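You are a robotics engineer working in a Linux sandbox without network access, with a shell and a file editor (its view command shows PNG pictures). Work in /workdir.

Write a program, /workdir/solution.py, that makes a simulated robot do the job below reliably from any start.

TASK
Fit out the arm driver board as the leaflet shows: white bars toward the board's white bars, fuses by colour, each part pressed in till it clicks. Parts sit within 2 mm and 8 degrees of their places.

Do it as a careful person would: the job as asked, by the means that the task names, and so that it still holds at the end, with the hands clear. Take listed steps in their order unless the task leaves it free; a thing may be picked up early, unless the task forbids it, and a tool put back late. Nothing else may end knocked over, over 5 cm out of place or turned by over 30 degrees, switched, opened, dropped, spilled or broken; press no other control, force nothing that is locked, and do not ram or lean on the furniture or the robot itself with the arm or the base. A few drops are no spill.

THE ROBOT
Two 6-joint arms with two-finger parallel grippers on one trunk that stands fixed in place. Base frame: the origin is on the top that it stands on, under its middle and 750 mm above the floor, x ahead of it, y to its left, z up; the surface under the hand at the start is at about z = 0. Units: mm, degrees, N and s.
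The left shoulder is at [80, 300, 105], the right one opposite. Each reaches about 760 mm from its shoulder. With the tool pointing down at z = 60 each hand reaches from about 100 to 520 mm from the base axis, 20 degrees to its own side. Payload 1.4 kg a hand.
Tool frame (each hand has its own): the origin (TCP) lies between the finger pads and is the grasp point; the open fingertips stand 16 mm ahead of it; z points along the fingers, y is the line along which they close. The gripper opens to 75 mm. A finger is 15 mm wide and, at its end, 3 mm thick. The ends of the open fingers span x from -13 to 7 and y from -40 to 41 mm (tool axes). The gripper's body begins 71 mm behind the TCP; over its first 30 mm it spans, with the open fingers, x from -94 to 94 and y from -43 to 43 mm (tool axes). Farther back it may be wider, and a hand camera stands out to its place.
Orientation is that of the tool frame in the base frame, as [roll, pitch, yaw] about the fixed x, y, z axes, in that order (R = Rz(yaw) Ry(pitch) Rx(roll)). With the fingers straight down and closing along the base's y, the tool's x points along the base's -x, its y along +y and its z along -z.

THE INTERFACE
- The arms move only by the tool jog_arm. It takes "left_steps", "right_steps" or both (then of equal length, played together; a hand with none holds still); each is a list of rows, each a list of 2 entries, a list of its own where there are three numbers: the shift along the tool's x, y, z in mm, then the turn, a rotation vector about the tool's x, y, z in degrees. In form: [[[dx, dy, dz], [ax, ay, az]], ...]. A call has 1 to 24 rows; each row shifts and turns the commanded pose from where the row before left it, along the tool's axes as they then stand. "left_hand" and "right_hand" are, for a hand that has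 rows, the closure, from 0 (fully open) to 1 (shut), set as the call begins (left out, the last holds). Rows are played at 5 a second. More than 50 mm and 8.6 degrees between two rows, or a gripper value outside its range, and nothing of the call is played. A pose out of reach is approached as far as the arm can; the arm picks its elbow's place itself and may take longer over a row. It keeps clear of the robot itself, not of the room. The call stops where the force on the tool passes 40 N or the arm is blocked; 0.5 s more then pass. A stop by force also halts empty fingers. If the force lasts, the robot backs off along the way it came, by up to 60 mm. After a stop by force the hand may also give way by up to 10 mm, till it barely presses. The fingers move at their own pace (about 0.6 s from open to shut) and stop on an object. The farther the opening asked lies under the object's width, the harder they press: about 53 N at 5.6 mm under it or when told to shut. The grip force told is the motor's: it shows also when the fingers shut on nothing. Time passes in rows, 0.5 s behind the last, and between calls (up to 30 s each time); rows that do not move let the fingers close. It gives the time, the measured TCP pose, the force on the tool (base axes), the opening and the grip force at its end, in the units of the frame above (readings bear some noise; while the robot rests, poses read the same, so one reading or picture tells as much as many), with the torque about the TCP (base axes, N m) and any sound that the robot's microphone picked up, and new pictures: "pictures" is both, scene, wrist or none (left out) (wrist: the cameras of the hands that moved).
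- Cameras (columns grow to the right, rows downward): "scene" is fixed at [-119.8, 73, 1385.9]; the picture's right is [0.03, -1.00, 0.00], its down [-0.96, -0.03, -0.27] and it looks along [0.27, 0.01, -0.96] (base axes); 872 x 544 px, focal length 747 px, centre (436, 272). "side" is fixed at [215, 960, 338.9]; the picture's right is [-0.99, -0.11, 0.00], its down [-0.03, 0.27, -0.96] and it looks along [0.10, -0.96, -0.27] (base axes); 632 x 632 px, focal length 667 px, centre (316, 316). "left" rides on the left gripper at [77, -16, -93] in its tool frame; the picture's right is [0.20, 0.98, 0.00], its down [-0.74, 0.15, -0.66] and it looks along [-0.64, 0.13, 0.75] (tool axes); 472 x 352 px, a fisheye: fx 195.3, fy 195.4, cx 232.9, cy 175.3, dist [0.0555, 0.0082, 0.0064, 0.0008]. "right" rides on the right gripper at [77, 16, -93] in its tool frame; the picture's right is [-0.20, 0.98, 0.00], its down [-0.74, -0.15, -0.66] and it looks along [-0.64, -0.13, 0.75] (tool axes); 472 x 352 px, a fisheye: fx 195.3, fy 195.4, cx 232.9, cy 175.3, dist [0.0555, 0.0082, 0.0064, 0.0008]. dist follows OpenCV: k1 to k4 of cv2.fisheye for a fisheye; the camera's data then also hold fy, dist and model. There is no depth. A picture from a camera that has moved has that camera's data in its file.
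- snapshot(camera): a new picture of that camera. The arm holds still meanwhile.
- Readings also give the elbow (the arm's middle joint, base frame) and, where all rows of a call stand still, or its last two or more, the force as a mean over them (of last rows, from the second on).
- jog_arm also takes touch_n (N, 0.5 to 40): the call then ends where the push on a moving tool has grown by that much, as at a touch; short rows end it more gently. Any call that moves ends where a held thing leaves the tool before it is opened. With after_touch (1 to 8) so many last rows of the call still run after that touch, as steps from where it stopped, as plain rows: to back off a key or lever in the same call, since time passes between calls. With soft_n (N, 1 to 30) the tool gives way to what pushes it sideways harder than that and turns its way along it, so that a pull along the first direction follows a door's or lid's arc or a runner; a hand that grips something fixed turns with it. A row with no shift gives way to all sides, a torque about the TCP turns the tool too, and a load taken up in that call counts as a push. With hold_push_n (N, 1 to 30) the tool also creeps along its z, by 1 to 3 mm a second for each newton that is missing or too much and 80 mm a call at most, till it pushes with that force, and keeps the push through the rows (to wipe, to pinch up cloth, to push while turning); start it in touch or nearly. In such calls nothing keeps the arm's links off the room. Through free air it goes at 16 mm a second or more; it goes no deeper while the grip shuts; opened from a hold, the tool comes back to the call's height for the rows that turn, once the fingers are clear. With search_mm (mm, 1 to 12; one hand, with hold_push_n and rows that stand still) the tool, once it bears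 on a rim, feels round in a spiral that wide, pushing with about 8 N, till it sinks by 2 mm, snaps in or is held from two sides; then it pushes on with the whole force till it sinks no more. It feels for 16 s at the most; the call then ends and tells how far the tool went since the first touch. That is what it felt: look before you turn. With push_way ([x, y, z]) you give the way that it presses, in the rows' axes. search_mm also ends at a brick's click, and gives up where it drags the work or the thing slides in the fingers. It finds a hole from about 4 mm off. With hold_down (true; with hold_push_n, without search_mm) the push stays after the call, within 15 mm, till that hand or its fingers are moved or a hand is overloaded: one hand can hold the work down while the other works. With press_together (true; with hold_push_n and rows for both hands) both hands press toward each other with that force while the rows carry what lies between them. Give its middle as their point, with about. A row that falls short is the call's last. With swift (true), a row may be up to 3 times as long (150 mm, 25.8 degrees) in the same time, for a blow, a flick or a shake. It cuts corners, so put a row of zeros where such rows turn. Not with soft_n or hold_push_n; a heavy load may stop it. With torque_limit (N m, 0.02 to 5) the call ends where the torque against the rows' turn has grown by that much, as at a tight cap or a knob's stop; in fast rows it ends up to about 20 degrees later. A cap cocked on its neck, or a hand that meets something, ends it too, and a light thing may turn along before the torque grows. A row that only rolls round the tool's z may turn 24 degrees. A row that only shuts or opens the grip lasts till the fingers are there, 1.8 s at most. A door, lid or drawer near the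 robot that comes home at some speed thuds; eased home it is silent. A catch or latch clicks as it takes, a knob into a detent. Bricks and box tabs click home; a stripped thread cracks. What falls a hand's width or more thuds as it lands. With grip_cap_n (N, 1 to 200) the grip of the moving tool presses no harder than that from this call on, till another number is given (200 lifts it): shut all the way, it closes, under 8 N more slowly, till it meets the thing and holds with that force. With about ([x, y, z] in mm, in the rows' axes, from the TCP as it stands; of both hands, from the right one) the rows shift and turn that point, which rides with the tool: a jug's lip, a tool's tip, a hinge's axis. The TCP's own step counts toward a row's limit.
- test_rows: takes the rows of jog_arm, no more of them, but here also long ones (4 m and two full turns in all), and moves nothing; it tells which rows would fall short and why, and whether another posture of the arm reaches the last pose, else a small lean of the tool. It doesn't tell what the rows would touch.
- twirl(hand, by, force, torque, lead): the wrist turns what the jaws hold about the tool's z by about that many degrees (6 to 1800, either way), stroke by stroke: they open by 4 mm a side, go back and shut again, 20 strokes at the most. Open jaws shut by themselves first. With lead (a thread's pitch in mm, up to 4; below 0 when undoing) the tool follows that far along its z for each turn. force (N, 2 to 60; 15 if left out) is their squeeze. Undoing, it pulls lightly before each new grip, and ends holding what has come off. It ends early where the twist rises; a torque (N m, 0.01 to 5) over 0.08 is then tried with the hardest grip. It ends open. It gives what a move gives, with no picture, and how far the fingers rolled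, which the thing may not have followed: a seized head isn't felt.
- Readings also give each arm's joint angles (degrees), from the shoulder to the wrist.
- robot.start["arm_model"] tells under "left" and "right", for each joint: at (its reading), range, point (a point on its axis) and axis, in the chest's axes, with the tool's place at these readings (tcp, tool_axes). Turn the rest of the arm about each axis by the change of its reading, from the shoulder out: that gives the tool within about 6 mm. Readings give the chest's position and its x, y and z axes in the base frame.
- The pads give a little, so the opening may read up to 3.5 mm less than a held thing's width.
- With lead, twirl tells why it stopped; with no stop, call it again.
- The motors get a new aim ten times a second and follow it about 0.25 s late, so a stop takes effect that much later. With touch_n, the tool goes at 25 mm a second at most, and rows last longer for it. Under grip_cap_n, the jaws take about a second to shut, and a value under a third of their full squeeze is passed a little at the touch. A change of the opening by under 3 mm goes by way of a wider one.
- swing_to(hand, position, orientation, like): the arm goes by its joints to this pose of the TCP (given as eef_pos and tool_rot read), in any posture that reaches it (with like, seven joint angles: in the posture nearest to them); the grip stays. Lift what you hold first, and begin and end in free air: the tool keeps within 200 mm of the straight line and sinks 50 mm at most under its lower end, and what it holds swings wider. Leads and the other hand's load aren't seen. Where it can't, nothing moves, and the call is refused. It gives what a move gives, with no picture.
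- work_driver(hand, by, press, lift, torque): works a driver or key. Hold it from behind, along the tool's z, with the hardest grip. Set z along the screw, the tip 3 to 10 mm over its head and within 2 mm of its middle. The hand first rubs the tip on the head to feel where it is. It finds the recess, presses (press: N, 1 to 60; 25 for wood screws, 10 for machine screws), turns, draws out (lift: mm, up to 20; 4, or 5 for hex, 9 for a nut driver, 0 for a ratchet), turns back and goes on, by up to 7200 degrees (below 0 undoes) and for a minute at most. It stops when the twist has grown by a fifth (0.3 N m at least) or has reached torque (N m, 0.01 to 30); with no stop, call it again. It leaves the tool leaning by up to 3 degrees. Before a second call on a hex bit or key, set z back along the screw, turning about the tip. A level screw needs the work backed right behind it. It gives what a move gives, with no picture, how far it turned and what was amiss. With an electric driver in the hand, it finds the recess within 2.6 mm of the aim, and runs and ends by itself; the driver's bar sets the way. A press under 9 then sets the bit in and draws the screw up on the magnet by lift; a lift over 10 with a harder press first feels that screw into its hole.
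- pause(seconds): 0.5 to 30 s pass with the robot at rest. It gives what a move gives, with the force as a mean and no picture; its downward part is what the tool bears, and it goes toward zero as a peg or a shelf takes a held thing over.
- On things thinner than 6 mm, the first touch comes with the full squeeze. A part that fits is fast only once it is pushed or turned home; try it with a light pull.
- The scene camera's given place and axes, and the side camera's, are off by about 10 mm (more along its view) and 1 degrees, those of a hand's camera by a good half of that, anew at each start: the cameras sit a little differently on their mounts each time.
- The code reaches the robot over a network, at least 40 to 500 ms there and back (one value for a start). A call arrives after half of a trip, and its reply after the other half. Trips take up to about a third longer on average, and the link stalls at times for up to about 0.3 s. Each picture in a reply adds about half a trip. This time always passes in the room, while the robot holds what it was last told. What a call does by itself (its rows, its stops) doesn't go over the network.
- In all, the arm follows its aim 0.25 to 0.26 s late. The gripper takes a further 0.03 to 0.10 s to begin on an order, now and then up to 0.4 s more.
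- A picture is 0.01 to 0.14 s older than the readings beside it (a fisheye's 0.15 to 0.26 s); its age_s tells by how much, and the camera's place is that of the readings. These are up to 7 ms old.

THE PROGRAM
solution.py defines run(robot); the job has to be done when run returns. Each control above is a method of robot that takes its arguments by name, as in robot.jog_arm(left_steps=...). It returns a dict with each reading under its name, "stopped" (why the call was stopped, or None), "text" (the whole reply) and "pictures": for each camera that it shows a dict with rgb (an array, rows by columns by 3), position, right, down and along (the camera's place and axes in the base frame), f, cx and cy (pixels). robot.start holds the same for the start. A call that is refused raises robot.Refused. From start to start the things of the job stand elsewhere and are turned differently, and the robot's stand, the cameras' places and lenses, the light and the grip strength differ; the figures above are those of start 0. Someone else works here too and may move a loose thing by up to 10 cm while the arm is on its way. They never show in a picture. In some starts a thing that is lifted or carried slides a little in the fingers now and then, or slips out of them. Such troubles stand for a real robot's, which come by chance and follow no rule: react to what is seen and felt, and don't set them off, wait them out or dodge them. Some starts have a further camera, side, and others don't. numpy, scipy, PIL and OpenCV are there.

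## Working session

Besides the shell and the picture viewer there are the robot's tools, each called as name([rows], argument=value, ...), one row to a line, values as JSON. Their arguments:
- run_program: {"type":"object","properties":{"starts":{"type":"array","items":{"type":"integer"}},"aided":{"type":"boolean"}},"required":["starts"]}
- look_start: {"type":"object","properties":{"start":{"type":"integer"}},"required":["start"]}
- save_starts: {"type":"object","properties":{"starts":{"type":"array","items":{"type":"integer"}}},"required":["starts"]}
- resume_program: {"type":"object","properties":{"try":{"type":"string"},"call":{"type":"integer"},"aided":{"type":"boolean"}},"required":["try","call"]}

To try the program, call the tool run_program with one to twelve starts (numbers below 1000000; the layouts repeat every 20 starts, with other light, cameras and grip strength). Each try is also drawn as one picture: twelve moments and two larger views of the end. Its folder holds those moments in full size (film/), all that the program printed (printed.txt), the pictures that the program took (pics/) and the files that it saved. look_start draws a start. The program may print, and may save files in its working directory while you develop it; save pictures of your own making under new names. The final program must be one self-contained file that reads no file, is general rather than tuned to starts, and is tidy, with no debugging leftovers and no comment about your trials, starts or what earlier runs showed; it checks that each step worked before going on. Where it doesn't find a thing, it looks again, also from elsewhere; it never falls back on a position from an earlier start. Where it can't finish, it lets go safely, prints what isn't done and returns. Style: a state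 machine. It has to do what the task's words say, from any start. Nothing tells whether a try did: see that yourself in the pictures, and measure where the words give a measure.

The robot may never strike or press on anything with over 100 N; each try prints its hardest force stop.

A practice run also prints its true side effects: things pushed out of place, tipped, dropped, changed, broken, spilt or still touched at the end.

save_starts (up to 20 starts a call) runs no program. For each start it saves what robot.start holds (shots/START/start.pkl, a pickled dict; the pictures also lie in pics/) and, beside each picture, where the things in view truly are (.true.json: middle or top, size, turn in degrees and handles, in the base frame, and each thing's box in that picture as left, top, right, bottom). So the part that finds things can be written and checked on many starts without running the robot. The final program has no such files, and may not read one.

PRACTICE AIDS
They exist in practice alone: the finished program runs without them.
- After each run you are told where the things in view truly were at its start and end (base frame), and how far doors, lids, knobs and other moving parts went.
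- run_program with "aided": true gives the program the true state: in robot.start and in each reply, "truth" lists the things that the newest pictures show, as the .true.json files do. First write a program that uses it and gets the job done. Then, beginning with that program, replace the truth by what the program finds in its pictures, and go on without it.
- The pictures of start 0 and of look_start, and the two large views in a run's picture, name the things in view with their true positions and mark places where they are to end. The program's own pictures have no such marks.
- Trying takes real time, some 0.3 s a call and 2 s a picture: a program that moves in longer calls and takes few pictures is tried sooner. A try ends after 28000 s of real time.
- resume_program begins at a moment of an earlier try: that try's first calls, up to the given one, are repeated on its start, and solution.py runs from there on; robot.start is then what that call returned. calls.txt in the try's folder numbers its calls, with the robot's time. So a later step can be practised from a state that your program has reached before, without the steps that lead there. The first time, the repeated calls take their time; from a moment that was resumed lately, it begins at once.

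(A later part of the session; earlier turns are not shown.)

```bash
cd /workdir; cat dev/ref.py; cat dev/viz.py; cat tmp/sh.py; cat dev/e2.py
```

```text
from aid import *
from viz import save
class Pin(View):
    BLUR=.7
    def __init__(s,pic,T):
        s.image=pic['rgb'].astype(np.float32)/255; s.T=T; s.focal=np.array([pic['f']]*2); s.centre=np.array([pic['cx'],pic['cy']])
        s.angles=np.linspace(0,1.3,600); s.radii=np.tan(s.angles); h,w=s.image.shape[:2]; s.size=np.array([w,h]); s.valid=np.ones((h,w),np.float32)
def given(p): return pose(Rotation.from_matrix(np.array([p['right'],p['down'],p['along']]).T).as_matrix(),p['position'])
def rend(m,model):
    """render another version of the model with the colours of match m"""
    P=m.patch; n=len(P.colours); near,label=P.near.copy(),P.label.copy(); P.cast(model,m.T,near,label,n)
    tab=np.zeros((n+len(m.model.regions),3),np.float32); tab[:n]=P.colours; tab[n:]=m.model.colours(m.T); tab[m.used[1:]]=m.colours
    tab=np.vstack([tab[:n],[tab[n+m.model.regions.index(r)] if r in m.model.regions else [.3]*3 for r in model.regions]]).astype(np.float32); tab[0]=0
    I=np.concatenate([tab[label],(label==0)[...,None]],-1).astype(np.float32); I=smooth(cv2.resize(I,(P.width,P.height),interpolation=cv2.INTER_AREA),P.blur)
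    return I[...,:3]+I[...,3:]*m.ground
def refine(build,p,items,free=None,iters=3,d=.4,prior=.5,stiff=1.,verbose=True):
    p=dict(p); p.pop('_sd',0); free=free or list(p); n=len(free)
    for it in range(iters):
        H=np.eye(n)*prior; g=np.zeros(n); cs=[]; M=Model(build(p)); Mp=[(Model(build({**p,k:p[k]+d/2})),Model(build({**p,k:p[k]-d/2}))) for k in free]
        for e in items:
            sig=e.get('sig',spread(30,15)); m=fit(e['view'],M,e['T'],sig,((1,5),),e.get('scenery',()),stiff); e['T']=m.T
            m=Match(m.patch,M,m.T,stiff); e['m']=m; cs.append(m.cost/m.area)
            J=np.hstack([np.array([m.high_pass(((rend(m,A)-rend(m,B))/d).astype(np.float32)).ravel() for A,B in Mp]).T,m.slopes()])
            Jw=J*np.repeat(m.weight,3)[:,None]/m.noise**2; A=(Jw.T@J).astype(float); b=(Jw.T@m.detail.ravel()).astype(float); A[n:,n:]+=np.diag(sig**-2.)
            K=A[:n,n:]@np.linalg.inv(A[n:,n:]); w=e.get('w',1); H+=w*(A[:n,:n]-K@A[n:,:n]); g+=w*(b[:n]-K@b[n:])
        s=np.clip(np.linalg.solve(H,g)*1.5,-.8,.8)
        for k,x in zip(free,s): p[k]=round(float(p[k]+x),2)
        if verbose: print('it',it,'cost %.3f'%np.mean(cs),'max step %.2f'%abs(s).max(),free[int(abs(s).argmax())],flush=True)
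    p['_sd']=dict(zip(free,np.sqrt(np.diag(np.linalg.inv(H))).round(2).tolist()))
    return p
def pr(p): print({k:v for k,v in p.items() if k!='_sd'}, 'weak:',{k:v for k,v in p.get('_sd',{}).items() if v>.15})
G=lambda p:type('P',(),p)
def slab(m,x0,x1,y0,y1,z): return box(m,(x0,x1),(y0,y1),(z,z+.1))
def rows(g,along,n):
    S=[]
    for s in(-1,1):
        def b(m,u,lu,lv,z0,z1): return block(m,u,s*g.row,lu,lv,z0,z1) if along==0 else block(m,s*g.row,u,lv,lu,z0,z1)
        S.append(b('black:header',g.ru,g.hl,g.hw,g.pz,g.hz))
        S+=[b('brass',g.ru+(i-(n-1)/2)*g.pitch,g.pw,g.pw,0,g.pz) for i in range(n)]
    return S
DRV=dict(row=10.5,ru=0,hl=29,hw=3.4,pz=7.5,hz=12,pitch=2.54,pw=1.2,bx=26,by=33,bz=13.6,sx=16.4,sl=16,sy=3,sb=16.5,sz=28,fw=1.8,wx=24,w0=-16,w1=-11,tx=-6,ty=-8,tr=2,tz=15.5)
def drv(p):
    g=G(p); S=rows(g,1,11)+[block('purple',0,0,g.bx,g.by,g.hz,g.bz),block('alu',0,g.sy,g.sx,g.sl,g.bz,g.sb),slab('white',-g.wx/2,g.wx/2,g.w0,g.w1,g.bz),disc('steel',g.tx,g.ty,g.tr,g.bz,g.tz)]
    for i in range(5): S.append(block('alu:fin',(i-2)*(g.sx-g.fw)/4,g.sy,g.fw,g.sl,g.sb,g.sz))
    S.append(block('grey',0,g.sy,g.sx-2*g.fw,g.sl-.6,g.sb,g.sb+.4))
    return S
CPU=dict(row=9,ru=0,hl=49,hw=3.4,pz=7.5,hz=12,pitch=2.54,pw=1.2,b0=-27,b1=27,by=24,bz=13.6,c0=-3,c1=21,cy=16,cz=16,u0=-28,u1=-20,uy=9,uz=16.4,wy=22,w0=-16,w1=-11)
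def cpu(p):
    g=G(p); return rows(g,0,19)+[box('black',(g.b0,g.b1),(-g.by/2,g.by/2),(g.hz,g.bz)),box('steel',(g.c0,g.c1),(-g.cy/2,g.cy/2),(g.bz,g.cz)),box('steel:usb',(g.u0,g.u1),(-g.uy/2,g.uy/2),(g.bz,g.uz)),slab('white',g.w0,g.w1,-g.wy/2,g.wy/2,g.bz)]
DSP=dict(row=11,ru=0,hl=21,hw=3.4,pz=7.5,hz=12,pitch=2.54,pw=1.2,bx=34,by=33,bz=13.6,gx=32,g0=-9,g1=15,gz=15.6,wx=30,w0=-15.5,w1=-10.5)
def dsp(p):
    g=G(p); return rows(g,0,8)+[block('navy',0,0,g.bx,g.by,g.hz,g.bz),box('glass',(-g.gx/2,g.gx/2),(g.g0,g.g1),(g.bz,g.gz)),slab('white',-g.wx/2,g.wx/2,g.w0,g.w1,g.bz)]
def tray_base(g):
    S=[block('tray',0,0,g.lx-2*g.rw,g.ly-2*g.rw,0,4),box('white:card',(-g.cw/2,g.cw/2),(g.c0,g.c0+2),(g.cb,g.cz))]
    for s in(-1,1): S+=[block('tray:rim',s*(g.lx-g.rw)/2,0,g.rw,g.ly-12,0,g.rz),block('tray:rim',0,s*(g.ly-g.rw)/2,g.lx-12,g.rw,0,g.rz)]
    return S
def holder(x,y,lx,ly,z,slots,turn=False):
    S=[('pink',0,0,lx,ly,4,z)]+[('shade:pink',a,b,c,d,z,z+.1) for a,b,c,d in slots]
    return [block(m,x-b,y+a,d,c,z0,z1) if turn else block(m,x+a,y+b,c,d,z0,z1) for m,a,b,c,d,z0,z1 in S]
TM=dict(lx=280,ly=297,rw=3,rz=10,cw=90,c0=146,cb=4,cz=41,x0=-18.5,x1=66.5,y0=-88.5,y1=-9.5,y2=72.5,z=12,dx=28.5,dy=33.5,ox=-25,oy=74,cx=65,cy=73.5,osx=26.5,osy=29.5,csx=53.5,csy=25.5,sw=2.9,ri=6)
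def tm(p):
    g=G(p); S=tray_base(g)
    for x,y,t in((g.x0,g.y0,0),(g.x0,g.y1,0),(g.x1,g.y1,0),(g.x1,g.y0,1)): S+=holder(x,y,g.dx,g.dy,g.z,[(s*10.55,0,g.sw,28.7) for s in(-1,1)],t)
    return S+holder(g.ox,g.oy,g.osx,g.osy,g.z,[(0,s*11.1,21.1,g.sw) for s in(-1,1)])+holder(g.cx,g.cy,g.csx,g.csy,g.z,[(0,s*9.05,48.2,g.sw) for s in(-1,1)])
TF=dict(lx=280,ly=297,rw=3,rz=10,cw=90,c0=146,cb=4,cz=41,x0=-72,x1=8.5,y0=-82,y1=-5,y2=72,z=14,rz2=14.5,fx=-12,fp=65)
def tf(p):
    g=G(p); S=tray_base(g)
    for x,t in((g.x0,0),(g.x1,1)): S+=holder(x,g.y2,23.6,16.8,g.rz2,[(-6.7,0,3.1,8),(5.4,0,8.9,3.1)],t)+holder(x,g.y1,23.9,11.8,g.z,[(0,0,20,8.5)])
    for i in(-1,0,1): S+=holder(g.fx+i*g.fp,g.y0,22.1,9.1,g.z,[(s*4.6,0,7.2,2.7) for s in(-1,1)])
    return S
def search(v,M,T,rng=(4,4,0),step=4,cell=2,scenery=(),frame=None):
    """translation search with the paint's colours"""
    R=np.eye(3) if frame is None else frame; P=Patch(v,apply(T,M.points),int(max(rng)*step*v.focal[0]/np.linalg.norm(T[:3,3]-v.T[:3,3]))+10,cell); best=[]
    gain=np.median(P.image)/.5
    for d in itertools.product(*[range(-r,r+1) for r in rng]):
        U=pose(p=R@np.array(d)*step)@T; P.set_scenery([(m,U@inv(T)@S) for m,S in scenery]); m=Match(P,M,U,1e4)
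        best.append((((m.rest**2).sum(-1)**.5*m.cover).sum()/m.cover.sum(),d,U))
    return min(best,key=lambda b:b[0])[2]
def table_items(L,tag,M,T0,sig=spread(8,3)):
    out=[]; T=None
    for e in L:
        if e['tag'] in tag:
            v=mkview(e); v=v.hide(*v.fingers,2)
            if T is None: T=search(v,M,e['gauge']@T0,(4,4,0),3,1)
            m=fit(v,M,T,sig,((2,6),(1,8))); out.append(dict(view=v,T=m.T,sig=spread(3,1.5))); print(e['tag'],D6(inv(e['gauge']@T0)@m.T),'%.2f'%(m.cost/m.area))
    return out
def hand_items(L,name,M,Tw,cams):
    out=[]; Gp=None
    for e in L:
        if e['tag']==name+' shut': Gp=inv(e['T'])@Tw
        if e['tag'] in(name+' shut',name+' lifted',name+' hand'):
            v=mkview(e); m=fit(v,M,e['T']@Gp,spread(4,2),((2,6),(1,8)) if 'shut' in e['tag'] else ((1,8),),[v.fingers]); print(e['tag'],D6(inv(e['T']@Gp)@m.T),'%.2f'%(m.cost/m.area))
            if 'hand' not in e['tag']: Gp=inv(e['T'])@m.T
            out.append(dict(view=v,T=m.T,scenery=[v.fingers],sig=spread(3,1.5),w=.3))
        if e['tag']==name and e['cam']:
            v=Pin(e['pic'],given(e['pic'])); F=Model(finger_solids(e['gap'])); T=e['T']@Gp
            T=search(v,M,T,(6,6,0),4,4,[(F,e['T'])],v.T[:3,:3])
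            for lv in(((4,8),),((4,8),),((2,8),),((2,6),),((1,6),)): m=fit(v,M,T,spread(10,3),lv,[(F,T@inv(Gp))],3); T=m.T
            print('side',D6(inv(e['T']@Gp)@T),'%.2f'%(m.cost/m.area)); out.append(dict(view=v,T=T,scenery=[(F,T@inv(Gp))],w=.3,sig=spread(3,1.5)))
    return out
def grid(items,name='a',px=130,cols=4):
    ims=[showm(e['m'],px/max(e['m'].patch.width,e['m'].patch.height)) for e in items]; save(name,ims,cols)
from base import *
import cv2
def project(p,P):
    P=np.asarray(P,float)
    if 'dist' not in p: return P[...,:2]/P[...,2:]*p['f']+[p['cx'],p['cy']]
    r=np.hypot(P[...,0],P[...,1])+1e-9; t=np.arctan2(r,P[...,2]); k=p['dist']; t2=t*t
    s=t*(1+t2*(k[0]+t2*(k[1]+t2*(k[2]+t2*k[3]))))/r
    return P[...,:2]*s[...,None]*[p['f'],p['fy']]+[p['cx'],p['cy']]
def rectify(p,Tcp,ur,vr,sc,gamma=1,grid=10):
    """Tcp: plane frame in the camera; u right, v down"""
    u=np.arange(ur[0],ur[1],1/sc); v=np.arange(vr[0],vr[1],1/sc); U,V=np.meshgrid(u,v)
    px=project(p,app(Tcp,np.stack([U,V,0*U],-1))).astype(np.float32)
    im=cv2.remap(p['rgb'],px[...,0],px[...,1],cv2.INTER_CUBIC); im=(255*(im/255.)**gamma).astype(np.uint8)
    if grid:
        o=im.copy()
        for a in range(int(np.ceil(ur[0]/grid))*grid,ur[1],grid):
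            x=int((a-ur[0])*sc); cv2.line(o,(x,0),(x,9999),(255,255,0),1); cv2.putText(im,str(a),(x+1,10),0,.35,(255,255,0))
        for a in range(int(np.ceil(vr[0]/grid))*grid,vr[1],grid):
            y=int((a-vr[0])*sc); cv2.line(o,(0,y),(9999,y),(255,255,0),1); cv2.putText(im,str(a),(0,y-1),0,.35,(255,255,0))
        im=cv2.addWeighted(im,.7,o,.3,0)
    return im
def save(name,ims,cols=None):
    if not isinstance(ims,list): ims=[ims]
    cols=cols or len(ims); h=max(i.shape[0] for i in ims); w=max(i.shape[1] for i in ims)
    M=np.zeros((h*((len(ims)+cols-1)//cols),w*cols,3),np.uint8)
    for j,i in enumerate(ims): M[j//cols*h:j//cols*h+i.shape[0],j%cols*w:j%cols*w+i.shape[1]]=np.clip(i,0,255)
    cv2.imwrite('/workdir/tmp/'+name+'.png',M[...,::-1])
import sys,pickle; sys.path.insert(0,'/workdir/dev')
import sol,numpy as np,cv2,re
# usage: sh.py run regex scale cols [crop l,t,r,b]
L=pickle.load(open(sys.argv[1]+'/log.pkl','rb'))[0]; sc=float(sys.argv[3]); cols=int(sys.argv[4]); ims=[]
for i,e in enumerate(L):
    if re.search(sys.argv[2],f"{i} {e['tag']}"):
        im=e['pic']['rgb']
        if len(sys.argv)>5:
            l,t,r,b=map(int,sys.argv[5].split(',')); im=im[t:b,l:r]
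        im=cv2.resize((255*(im/255.)**.8).astype(np.uint8),None,fx=sc,fy=sc,interpolation=cv2.INTER_CUBIC); cv2.putText(im,f"{i} {e['tag']}",(2,12),0,.45,(255,255,0)); ims.append(im)
from viz import save
save('a',ims,cols); print(len(ims))
from aid import *
def show(s,a,cam,C,tag,off):
    c=apply(C,[[0,0,185]])[0]
    for d in [(1,0,0),(1,0,-.9),(1,.7,-.5),(1,.5,.7),(0,0,1),(.1,1,.9),(-1,0,.1),(-1,-.6,.6),(1,-.8,.1),(1,0,.5),(.6,1,0),(.6,-1,-.2),(-1,.5,-.2)]:
        d=np.array(d,float)/np.linalg.norm(d); R0=Rotation.align_vectors([-C[:3,2]],[d])[0].as_matrix()
        Ts=pose(Rotation.from_rotvec(np.outer(np.arange(36)*10*DEG,C[:3,2])).as_matrix()@R0,c)@shift(0,0,-off)
        q,m=a.joints(Ts); sc=np.minimum(m,.3)-.05*abs(q-a.q).sum(1); i=np.argmax(np.where(m>.04,sc,-9))
        if m[i]<.04: continue
        a.swing(Ts[i],still=2,pictures='wrist'); s.keep(a,tag+' hand'); s.keep(a,tag,cam)
def run(robot):
    s=Aid(robot); P=robot.start['pictures']
    cams={k:pose(Rotation.from_matrix(np.array([P[k]['right'],P[k]['down'],P[k]['along']]).T).as_matrix(),P[k]['position']) for k in('scene','side')}
    s.park('right')
    for h,cam,jobs in (('left','side',[('driver module',(311,299),0,28),('processor',None,90,14),('display',None,0,16)]),('right','scene',[('orange relay',(191,-355),90,30),('terminal',(326,-397),90,28),('red fuse',None,0,4)])):
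        a=s.arms[h]; s.calibrate(h); g=1 if h=='left' else -1
        a.swing(tool_pose([300,300*g,170],0,-20*DEG))
        tray=s.thing('modules tray' if h=='left' else 'relays tray')[:3,3]
        for i in range(6):
            a.swing(s.look_pose(a,tray,low=60),still=2,pictures='wrist'); s.keep(a,'tray')
        for name,near,turn,z in jobs:
            T=s.thing(name,near); p=T[:3,3]
            for i in range(5):
                V=s.look_pose(a,p,far=(0,170),low=48,span=(110,110,110))
                if V is not None: a.swing(V,still=2,pictures='wrist'); s.keep(a,name+' table')
            z=z if 'fuse' not in name else 4+14
            if 'fuse' not in name: z=z+4
            opts=[tool_pose([p[0],p[1],z],yaw_of(T)+(turn+90+k)*DEG) for k in(0,180)]
            G=max(opts,key=lambda G:a.joints(G)[1]); print(name,'margin',a.joints(G)[1])
            up=shift(0,0,70)@G
            a.swing(tool_pose([300,300*g,170],0,-20*DEG))
            a.swing(up); a.slide(shift(0,0,25)@G,still=2,pictures='wrist',gap=40 if 'display' not in name else 48); s.keep(a,name+' above'); a.slide(G,step=5,still=2,pictures='wrist'); s.keep(a,name+' around'); print('  at',D6(inv(G)@a.T),a.reply[h+'_force'])
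            a.stay(3,gap=0,grip_cap_n=20,pictures='wrist'); s.keep(a,name+' shut'); print('  gap',a.gap,a.reply[h+'_gripper_force'])
            a.slide(up,still=2,pictures='wrist'); s.keep(a,name+' lifted')
            via=tool_pose([230,560*g,200],55*g*DEG,-35*DEG); a.swing(via)
            show(s,a,cam,cams[cam],name,8); a.swing(via); a.swing(up); a.slide(shift(0,0,1.5)@G,step=8); a.stay(2,gap=a.gap+10); a.slide(up); a.stay(1,gap=75); s.save()
        s.park(h)
    s.save()
```

View /workdir/start0/pics/000_scene.png

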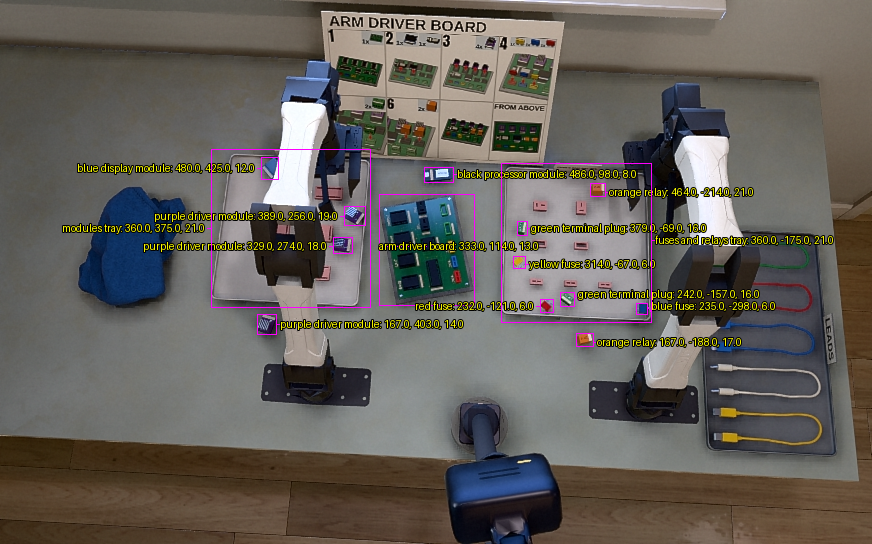

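run_program(starts=[2], aided=true)

```text
start 2: the program ran to its end; ended at 95 s after 34 calls; force stops 0; side effects: none; picture: runs/008_start2/film.png
truly, at the start (base frame, mm): arm driver board middle [313.0, -55.0, 13.0], turned -100.0 degrees; purple driver module middle [337.0, 58.0, 12.0], turned -91.0 degrees; purple driver module middle [180.0, -68.0, 14.0], turned -137.0 degrees; purple driver module middle [311.0, 299.0, 18.0], turned -180.0 degrees; purple driver module middle [260.0, 193.0, 19.0], turned 169.0 degrees; black processor module middle [476.0, 144.0, 12.0], turned -119.0 degrees; blue display module middle [422.0, 348.0, 13.0], turned -17.0 degrees; orange relay middle [480.0, -14.0, 17.0], turned 120.0 degrees; green terminal plug middle [444.0, -206.0, 16.0], turned -13.0 degrees; orange relay middle [191.0, -355.0, 17.0], turned 115.0 degrees; green terminal plug middle [326.0, -397.0, 16.0], turned -90.0 degrees; red fuse middle [235.0, -342.0, 6.0], turned 83.0 degrees; blue fuse middle [217.0, -427.0, 11.0], turned 90.0 degrees; yellow fuse middle [185.0, -250.0, 2.0], turned 38.0 degrees; fuses and relays tray middle [360.0, -325.0, 21.0], turned -90.0 degrees; modules tray middle [360.0, 225.0, 21.0], turned -90.0 degrees
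truly, at the end (base frame, mm): arm driver board middle [313.0, -55.0, 13.0], turned -100.0 degrees; purple driver module middle [337.0, 58.0, 12.0], turned -91.0 degrees; purple driver module middle [180.0, -68.0, 14.0], turned -137.0 degrees; purple driver module middle [311.0, 299.0, 18.0], turned -180.0 degrees; purple driver module middle [260.0, 193.0, 19.0], turned 169.0 degrees; black processor module middle [476.0, 144.0, 12.0], turned -119.0 degrees; blue display module middle [422.0, 348.0, 13.0], turned -17.0 degrees; orange relay middle [480.0, -14.0, 17.0], turned 120.0 degrees; green terminal plug middle [444.0, -206.0, 16.0], turned -13.0 degrees; orange relay middle [191.0, -355.0, 17.0], turned 115.0 degrees; green terminal plug middle [326.0, -397.0, 16.0], turned -90.0 degrees; red fuse middle [235.0, -342.0, 6.0], turned 83.0 degrees; blue fuse middle [217.0, -427.0, 11.0], turned 90.0 degrees; yellow fuse middle [185.0, -250.0, 2.0], turned 38.0 degrees; fuses and relays tray middle [360.0, -325.0, 21.0], turned -90.0 degrees; driver board leaflet middle [621.0, -54.0, 133.0], turned -89.0 degrees
left cost 0.49 [-0.08  0.45  0.66  0.17  0.05 -0.1 ]
left cost 0.44 [-1.6   0.8  -0.17 -0.24 -0.2   0.13]
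mount [-7.36 -1.12  4.88  0.09  0.19  0.06] kin [-7.25 -0.59  2.33 -0.16  0.26  0.64]
right cost 0.71 [-1.2  -1.24 -0.05  0.91  0.36 -0.08]
right cost 0.56 [-0.27 -1.11  0.34 -0.07  0.34 -0.26]
mount [ 2.26 -1.06 -0.24 -0.08  0.11 -0.04] kin [ 2.93 -2.25  1.03 -0.37  0.04 -0.3 ]
feasible 338 best 0.7249177666577294 [292.69 -94.03 110.65] A [ 0.09  0.72 -0.69] [ 11.91  -4.98  37.15 -50.21  43.3  -62.86] B [ 0.8  -0.46 -0.38] [ -70.54   -1.13   42.84 -107.29   36.22   62.28]
80 [-1.44 -0.42  0.15  0.33 -0.15 -0.15] [-0.5, -0.3, 1.6] [0.6, -0.2, 1.6]
50 [ 1.02  0.33 -0.2  -0.08 -0.02  0.13] [-2.5, 3.8, -2.0] [0.7, 0.7, 2.4]
30 [ 1.25  2.33 -0.08 -0.13  0.25  0.03] [-1.9, 4.0, -0.8] [-0.2, 0.7, 2.3]
20 [-1.04 -1.66 -0.24  0.43 -0.11 -0.34] [-2.5, 3.0, 0.4] [0.2, 0.5, 1.7]
12 [ 0.95  1.55  0.5  -0.06 -0.11 -0.03] [-2.7, 3.7, -1.0] [0.7, -0.1, 1.4]
6 [-0.54  0.78 -0.55 -0.2   0.12  0.05] [-1.5, 4.6, -1.6] [1.1, -0.6, 1.7]
0 [ 0.61 -0.02 -0.54 -0.19  0.27  0.11] [-1.7, 3.7, -0.6] [-0.6, -0.7, 1.5]
4.5 [-1.7, 3.7, -1.1]
```

```bash
cd /workdir; ls runs/007*; tail -5 runs/007_start2/printed.txt; cat tmp/t.py
```

```text
runs/007_start17:
calls.txt
film
film.png
pics
printed.txt
solution.py

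runs/007_start2:
calls.txt
film
film.png
pics
printed.txt
solution.py

runs/007_start5:
calls.txt
film
film.png
pics
printed.txt
solution.py
           ~~~~~~~~~~~~^^
Refused: row 1 steps farther than a row can; nothing moved
import json,glob,pickle,numpy as np
short={'arm driver board':'BOARD','purple driver module':'drv','black processor module':'cpu','blue display module':'dsp','orange relay':'rel','green terminal plug':'plg','red fuse':'Rf','blue fuse':'Bf','yellow fuse':'Yf','modules tray':'TM','fuses and relays tray':'TF'}
for s in range(20):
    seen={}
    for f in glob.glob(f'shots/{s}/pics/*.true.json'):
        for t in json.load(open(f))['things']:
            seen[(t['name'],tuple(t['centre']))]=t
    d=pickle.load(open(f'shots/{s}/start.pkl','rb'))
    p=d['pictures']['scene']
    print(s,len(seen),'cam',p['position'].round().tolist(),p['f'],p['rgb'].shape[:2],list(d['pictures']))
    print('   ',' '.join(f"{short.get(k[0],k[0])}({k[1][0]:.0f},{k[1][1]:.0f},{k[1][2]:.0f} y{t.get('yaw',999):.0f}"+(f" t{t['tilt']}" if t.get('tilt') else '')+')' for k,t in sorted(seen.items())))
```

```bash
cd /workdir; python tmp/sh.py runs/008_start2 'hand' 1 3; python tmp/t.py | cut -c1-520
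```

```text
9
0 16 cam [-120.0, 73.0, 1386.0] 747.3 (544, 872) ['scene', 'right', 'left', 'side']
    BOARD(333,114,13 y14) cpu(486,98,8 y-82) dsp(480,425,12 y-136) Bf(235,-298,6 y-1 t87) TF(360,-175,21 y-90) plg(242,-157,16 y-126) plg(379,-69,16 y-9) TM(360,375,21 y-90) rel(167,-188,17 y105) rel(464,-214,21 y90) drv(167,403,14 y77) drv(329,274,18 y-4) drv(389,256,19 y-28 t5) drv(536,371,14 y12) Rf(232,-121,6 y-131 t87) Yf(314,-67,6 y132 t87)
1 16 cam [-178.0, 71.0, 1372.0] 747.3 (544, 872) ['scene', 'right', 'left', 'side']
    BOARD(308,91,13 y-90) cpu(372,510,13 y-116 t2) dsp(219,436,12 y-21) Bf(229,-276,6 y-76 t87) TF(360,-175,21 y-90) plg(423,96,12 y-137) plg(561,-216,12 y91) TM(333,399,21 y-90) rel(406,-68,21 y-11) rel(487,-129,21 y-5) drv(129,189,14 y-67) drv(194,191,14 y-97) drv(386,259,16 y107 t11) drv(474,160,14 y-93) Rf(229,-186,6 y-43 t87) Yf(181,-150,2 y-128 t87)
2 16 cam [206.0, -916.0, 356.0] 747.3 (544, 872) ['scene', 'right', 'left', 'side']
    BOARD(313,-55,13 y-100) cpu(476,144,12 y-119) dsp(422,348,13 y-17 t4) Bf(217,-427,11 y90 t116) TF(360,-325,21 y-90) plg(326,-397,16 y-90) plg(444,-206,16 y-13) TM(360,225,21 y-90) rel(191,-355,17 y115) rel(480,-14,17 y120) drv(180,-68,14 y-137) drv(260,193,19 y169 t6) drv(311,299,18 y-180) drv(337,58,12 y-91 t106) Rf(235,-342,6 y83 t87) Yf(185,-250,2 y38 t87)
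3 16 cam [42.0, 14.0, 1058.0] 610.8 (544, 872) ['scene', 'right', 'left', 'side']
    BOARD(366,-63,13 y-19) cpu(332,112,11 y-5 t24) dsp(197,68,8 y173) Bf(173,-369,2 y43 t87) blue plug(212,-599,9 y-180 t90) plg(181,-255,12 y28) plg(285,-195,16 y-64) TM(338,253,21 y-85) rel(325,-468,21 y-163) rel(343,-355,21 y2) drv(106,-58,14 y18) drv(228,151,18 y48) drv(383,353,18 y-127) drv(568,214,14 y55) Rf(347,-460,6 y-59 t87) Yf(239,-458,6 y118 t87)
4 16 cam [-92.0, -319.0, 1387.0] 747.3 (544, 872) ['scene', 'right', 'left', 'side']
    BOARD(320,-200,13 y-90) cpu(165,57,8 y-29) dsp(470,178,12 y17) Bf(159,-479,2 y-66 t87) blue t-shirt(311,372,28 y999) TF(360,-475,21 y-90) plg(285,-566,16 y-98) plg(470,-391,16 y-135) rel(429,-132,17 y80) rel(431,-591,21 y-127) drv(236,-44,19 y148 t6) drv(291,50,18 y106) drv(325,144,18 y-168) drv(351,53,18 y28) Rf(229,-427,6 y147 t87) Yf(180,-315,2 y82 t87)
5 16 cam [499.0, -55.0, 1021.0] 720.3 (544, 872) ['scene', 'right', 'left', 'side']
    BOARD(254,49,13 y-10) cpu(269,401,12 y-104) dsp(493,309,8 y24) Bf(208,-352,6 y-180 t87) TF(310,-225,21 y-90) plg(102,-39,12 y-138) plg(424,-272,16 y-8) TM(310,325,21 y-90) rel(122,-165,17 y-124) rel(394,-117,21 y163) drv(231,295,18 y-16) drv(287,304,18 y90 t180) drv(379,420,18 y10) drv(434,216,18 y-46) Rf(206,-288,6 y91 t87) Yf(241,-170,6 y-55 t87)
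6 16 cam [63.0, 152.0, 1030.0] 560.6 (544, 872) ['scene', 'right', 'left', 'side']
    BOARD(320,-50,13 y-90) cpu(171,182,8 y39) dsp(301,152,13 y-138 t4) Bf(255,-346,6 y61 t87) TF(360,-325,21 y-90) plg(306,-388,16 y67) plg(410,-268,17 y6 t10) TM(360,225,21 y-90) rel(365,-432,21 y-136) rel(487,-41,17 y-75) drv(152,-80,14 y76) drv(187,256,14 y-156) drv(412,305,18 y74) drv(468,14,14 y-63) Rf(177,-291,2 y-81 t87) Yf(184,-154,2 y45 t87)
7 16 cam [-114.0, -271.0, 1449.0] 747.3 (544, 872) ['scene', 'right', 'left', 'side']
    BOARD(328,-250,13 y-77) cpu(125,-169,8 y131) dsp(291,136,12 y-32) Bf(277,-583,6 y-132 t87) blue t-shirt(261,322,28 y999) driver board leaflet(567,-236,133 y-90) plg(261,-544,16 y-36) plg(277,-413,16 y-46) rel(125,-570,17 y104) rel(345,-530,21 y-74) drv(164,-253,14 y-171) drv(287,-84,19 y15 t5) drv(372,97,18 y-153) drv(427,7,18 y-2) Rf(200,-483,6 y10 t87) Yf(199,-411,6 y167 t87)
8 16 cam [-22.0, 68.0, 1001.0] 747.3 (544, 872) ['scene', 'right', 'left', 'side']
    BOARD(320,-98,13 y-90) cpu(304,276,12 y-144) dsp(451,-104,8 y14) Bf(153,-449,2 y139 t87) TF(360,-375,21 y-90) plg(181,-158,12 y-5) plg(490,-444,16 y-1) TM(360,175,21 y-90) rel(315,-254,21 y149) rel(419,-347,21 y19) drv(162,14,14 y-155) drv(175,99,14 y87) drv(395,85,18 y94) drv(407,149,18 y-129) Rf(304,-393,6 y6 t87) Yf(229,-364,6 y81 t87)
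9 16 cam [372.0, 350.0, 1381.0] 729.8 (544, 872) ['scene', 'right', 'left', 'side']
    BOARD(318,4,13 y-96) cpu(474,7,8 y125) dsp(397,180,12 y74) Bf(184,-367,2 y-7 t87) TF(360,-275,21 y-90) plg(388,-388,16 y-122) plg(576,-285,12 y-48) TM(345,300,21 y-92) rel(258,-425,17 y-6) rel(474,-256,21 y164) drv(315,420,18 y79) drv(459,-61,14 y134) drv(472,371,18 y97) drv(549,245,14 y71) Rf(252,-339,6 y-17 t87) Yf(223,-188,6 y-178 t87)
10 16 cam [667.0, -221.0, 1381.0] 747.3 (544, 872) ['scene', 'right', 'left', 'side']
    BOARD(276,-189,13 y-85) cpu(396,151,12 y134) dsp(458,142,12 y-80) Bf(275,-596,6 y-102 t87) blue t-shirt(311,372,28 y999) TF(360,-475,21 y-90) plg(176,-352,12 y-179) plg(241,-441,16 y-100) rel(386,-584,21 y-163) rel(431,-266,17 y-40) drv(177,108,14 y161) drv(307,30,18 y-18) drv(309,126,18 y-28) drv(319,194,19 y126 t5) Rf(230,-494,6 y27 t87) Yf(288,-439,6 y76 t87)
11 16 cam [-55.0, -348.0, 1349.0] 747.3 (544, 872) ['scene', 'right', 'left', 'side']
    BOARD(320,0,13 y-90) cpu(451,-29,8 y-14) dsp(162,211,8 y-171) Bf(223,-373,10 y118 t110) TF(360,-275,21 y-90) plg(437,-167,16 y-76) plg(494,-302,16 y111) TM(360,275,21 y-90) rel(393,-160,21 y-103) rel(451,-92,17 y-137) drv(148,84,14 y124) drv(163,330,14 y-37) drv(277,366,18 y26) drv(341,339,18 y120) Rf(160,-233,2 y-71 t87) Yf(247,-169,6 y-124 t87)
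12 16 cam [82.0, 90.0, 1011.0] 747.3 (544, 872) ['scene', 'right', 'left', 'side']
    BOARD(320,0,13 y-90) cpu(454,28,8 y-145) dsp(402,272,12 y-161) Bf(230,-285,6 y43 t87) TF(355,-265,21 y-89) plg(297,-390,16 y-23) plg(434,-38,12 y129) TM(360,275,21 y-90) rel(380,-197,21 y103) rel(436,-321,21 y-95) drv(157,206,14 y-40) drv(249,109,14 y-81 t78) drv(283,370,18 y169) drv(471,201,18 y-120) Rf(217,-219,6 y-86 t87) Yf(229,-172,6 y-44 t87)
13 16 cam [-32.0, -170.0, 1074.0] 652.0 (544, 872) ['scene', 'right', 'left', 'side']
    BOARD(369,-111,13 y-12) cpu(260,143,13 y-12 t6) dsp(465,297,12 y-90) Bf(237,-446,6 y-153 t87) TF(360,-375,21 y-90) plg(129,-136,12 y95) plg(224,-92,12 y-36) TM(360,175,21 y-90) rel(206,-389,19 y0 t35) rel(373,-489,21 y-165) drv(167,-82,14 y131) drv(180,101,14 y42) drv(328,289,18 y25) drv(384,82,18 y-66) Rf(299,-409,6 y93 t87) Yf(252,-271,6 y113 t87)
14 16 cam [27.0, -151.0, 1070.0] 693.1 (544, 872) ['scene', 'right', 'left', 'side']
    BOARD(315,-126,13 y2) cpu(354,152,13 y-117 t6) dsp(158,114,8 y-5) Bf(159,-435,2 y134 t87) TF(360,-375,21 y-90) plg(161,-488,12 y37) plg(162,-376,12 y-165) TM(360,175,21 y-90) rel(399,-496,21 y-128) rel(456,-104,17 y-84) drv(336,-4,14 y-160) drv(385,74,18 y96) drv(416,260,18 y149) drv(435,-1,14 y14) Rf(279,-390,6 y-179 t87) Yf(205,-244,8 y-90 t131)
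15 16 cam [-58.0, 194.0, 1340.0] 747.3 (544, 872) ['scene', 'right', 'left', 'side']
    BOARD(310,-1,13 y-89) cpu(467,268,12 y114) dsp(442,31,8 y7) Bf(251,-295,6 y31 t87) TF(360,-275,21 y-90) plg(91,-26,12 y71) plg(455,-26,12 y-99) TM(344,296,21 y-86) rel(357,-341,21 y88) rel(403,-235,21 y169) drv(147,-53,14 y-5) drv(263,388,18 y-30) drv(293,172,19 y167 t4) drv(447,396,18 y-54) Rf(223,-223,6 y162 t87) Yf(169,-175,2 y159 t87)
16 16 cam [126.0, -15.0, 1029.0] 747.3 (544, 872) ['scene', 'right', 'left', 'side']
    BOARD(304,5,13 y-90) cpu(233,278,12 y-99) dsp(411,335,12 y-15) Bf(272,-287,6 y69 t87) TF(336,-260,21 y-93) plg(280,-174,16 y74) plg(413,-157,16 y139) TM(360,275,21 y-90) rel(430,42,17 y-88) rel(433,-338,21 y-130) drv(175,133,14 y30) drv(230,371,18 y159) drv(280,165,18 y-99) drv(488,308,18 y-17) Rf(249,-223,6 y9 t87) Yf(247,-159,6 y-169 t87)
17 16 cam [-107.0, -18.0, 1040.0] 653.9 (544, 872) ['scene', 'right', 'left', 'side']
    BOARD(272,-102,13 y-100) cpu(257,286,13 y-78 t3) dsp(424,288,12 y-25) Bf(271,-494,6 y-61 t87) TF(344,-387,21 y-95) plg(430,-275,16 y-23) plg(476,-150,12 y14) TM(360,175,21 y-90) rel(441,-459,21 y156) rel(467,-285,12 y-50 t90) drv(179,187,14 y15) drv(251,91,19 y136 t5) drv(426,-44,14 y-33) drv(538,265,12 y-7 t106) Rf(230,-370,6 y-119 t87) Yf(239,-320,6 y158 t87)
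18 16 cam [736.0, -100.0, 900.0] 612.9 (544, 872) ['scene', 'right', 'left', 'side']
    BOARD(303,-5,13 y-95) cpu(159,298,8 y-62) dsp(208,222,10 y-105 t10) Bf(243,-345,6 y-135 t87) TF(360,-275,21 y-90) plg(224,-291,16 y15) plg(439,-61,12 y-178) TM(360,275,21 y-90) rel(394,-248,21 y0) rel(439,-247,21 y101) drv(166,121,14 y16) drv(304,170,18 y123) drv(382,179,18 y125) drv(458,371,18 y-84) Rf(175,-239,2 y22 t87) Yf(252,-178,6 y2 t87)
19 16 cam [727.0, -465.0, 864.0] 612.4 (544, 872) ['scene', 'right', 'left', 'side']
    BOARD(295,-92,13 y-95) cpu(155,93,8 y102) dsp(309,295,12 y-162) Bf(201,-421,7 y-104 t122) TF(360,-375,21 y-90) plg(416,-20,12 y26) plg(437,-356,16 y13) TM(360,175,21 y-90) rel(242,-496,21 y-52) rel(332,-328,21 y0) drv(387,201,19 y-45 t5) drv(398,113,18 y-174) drv(471,141,18 y157) drv(473,-161,14 y-51) Rf(173,-359,2 y15 t87) Yf(234,-308,6 y-76 t87)
```

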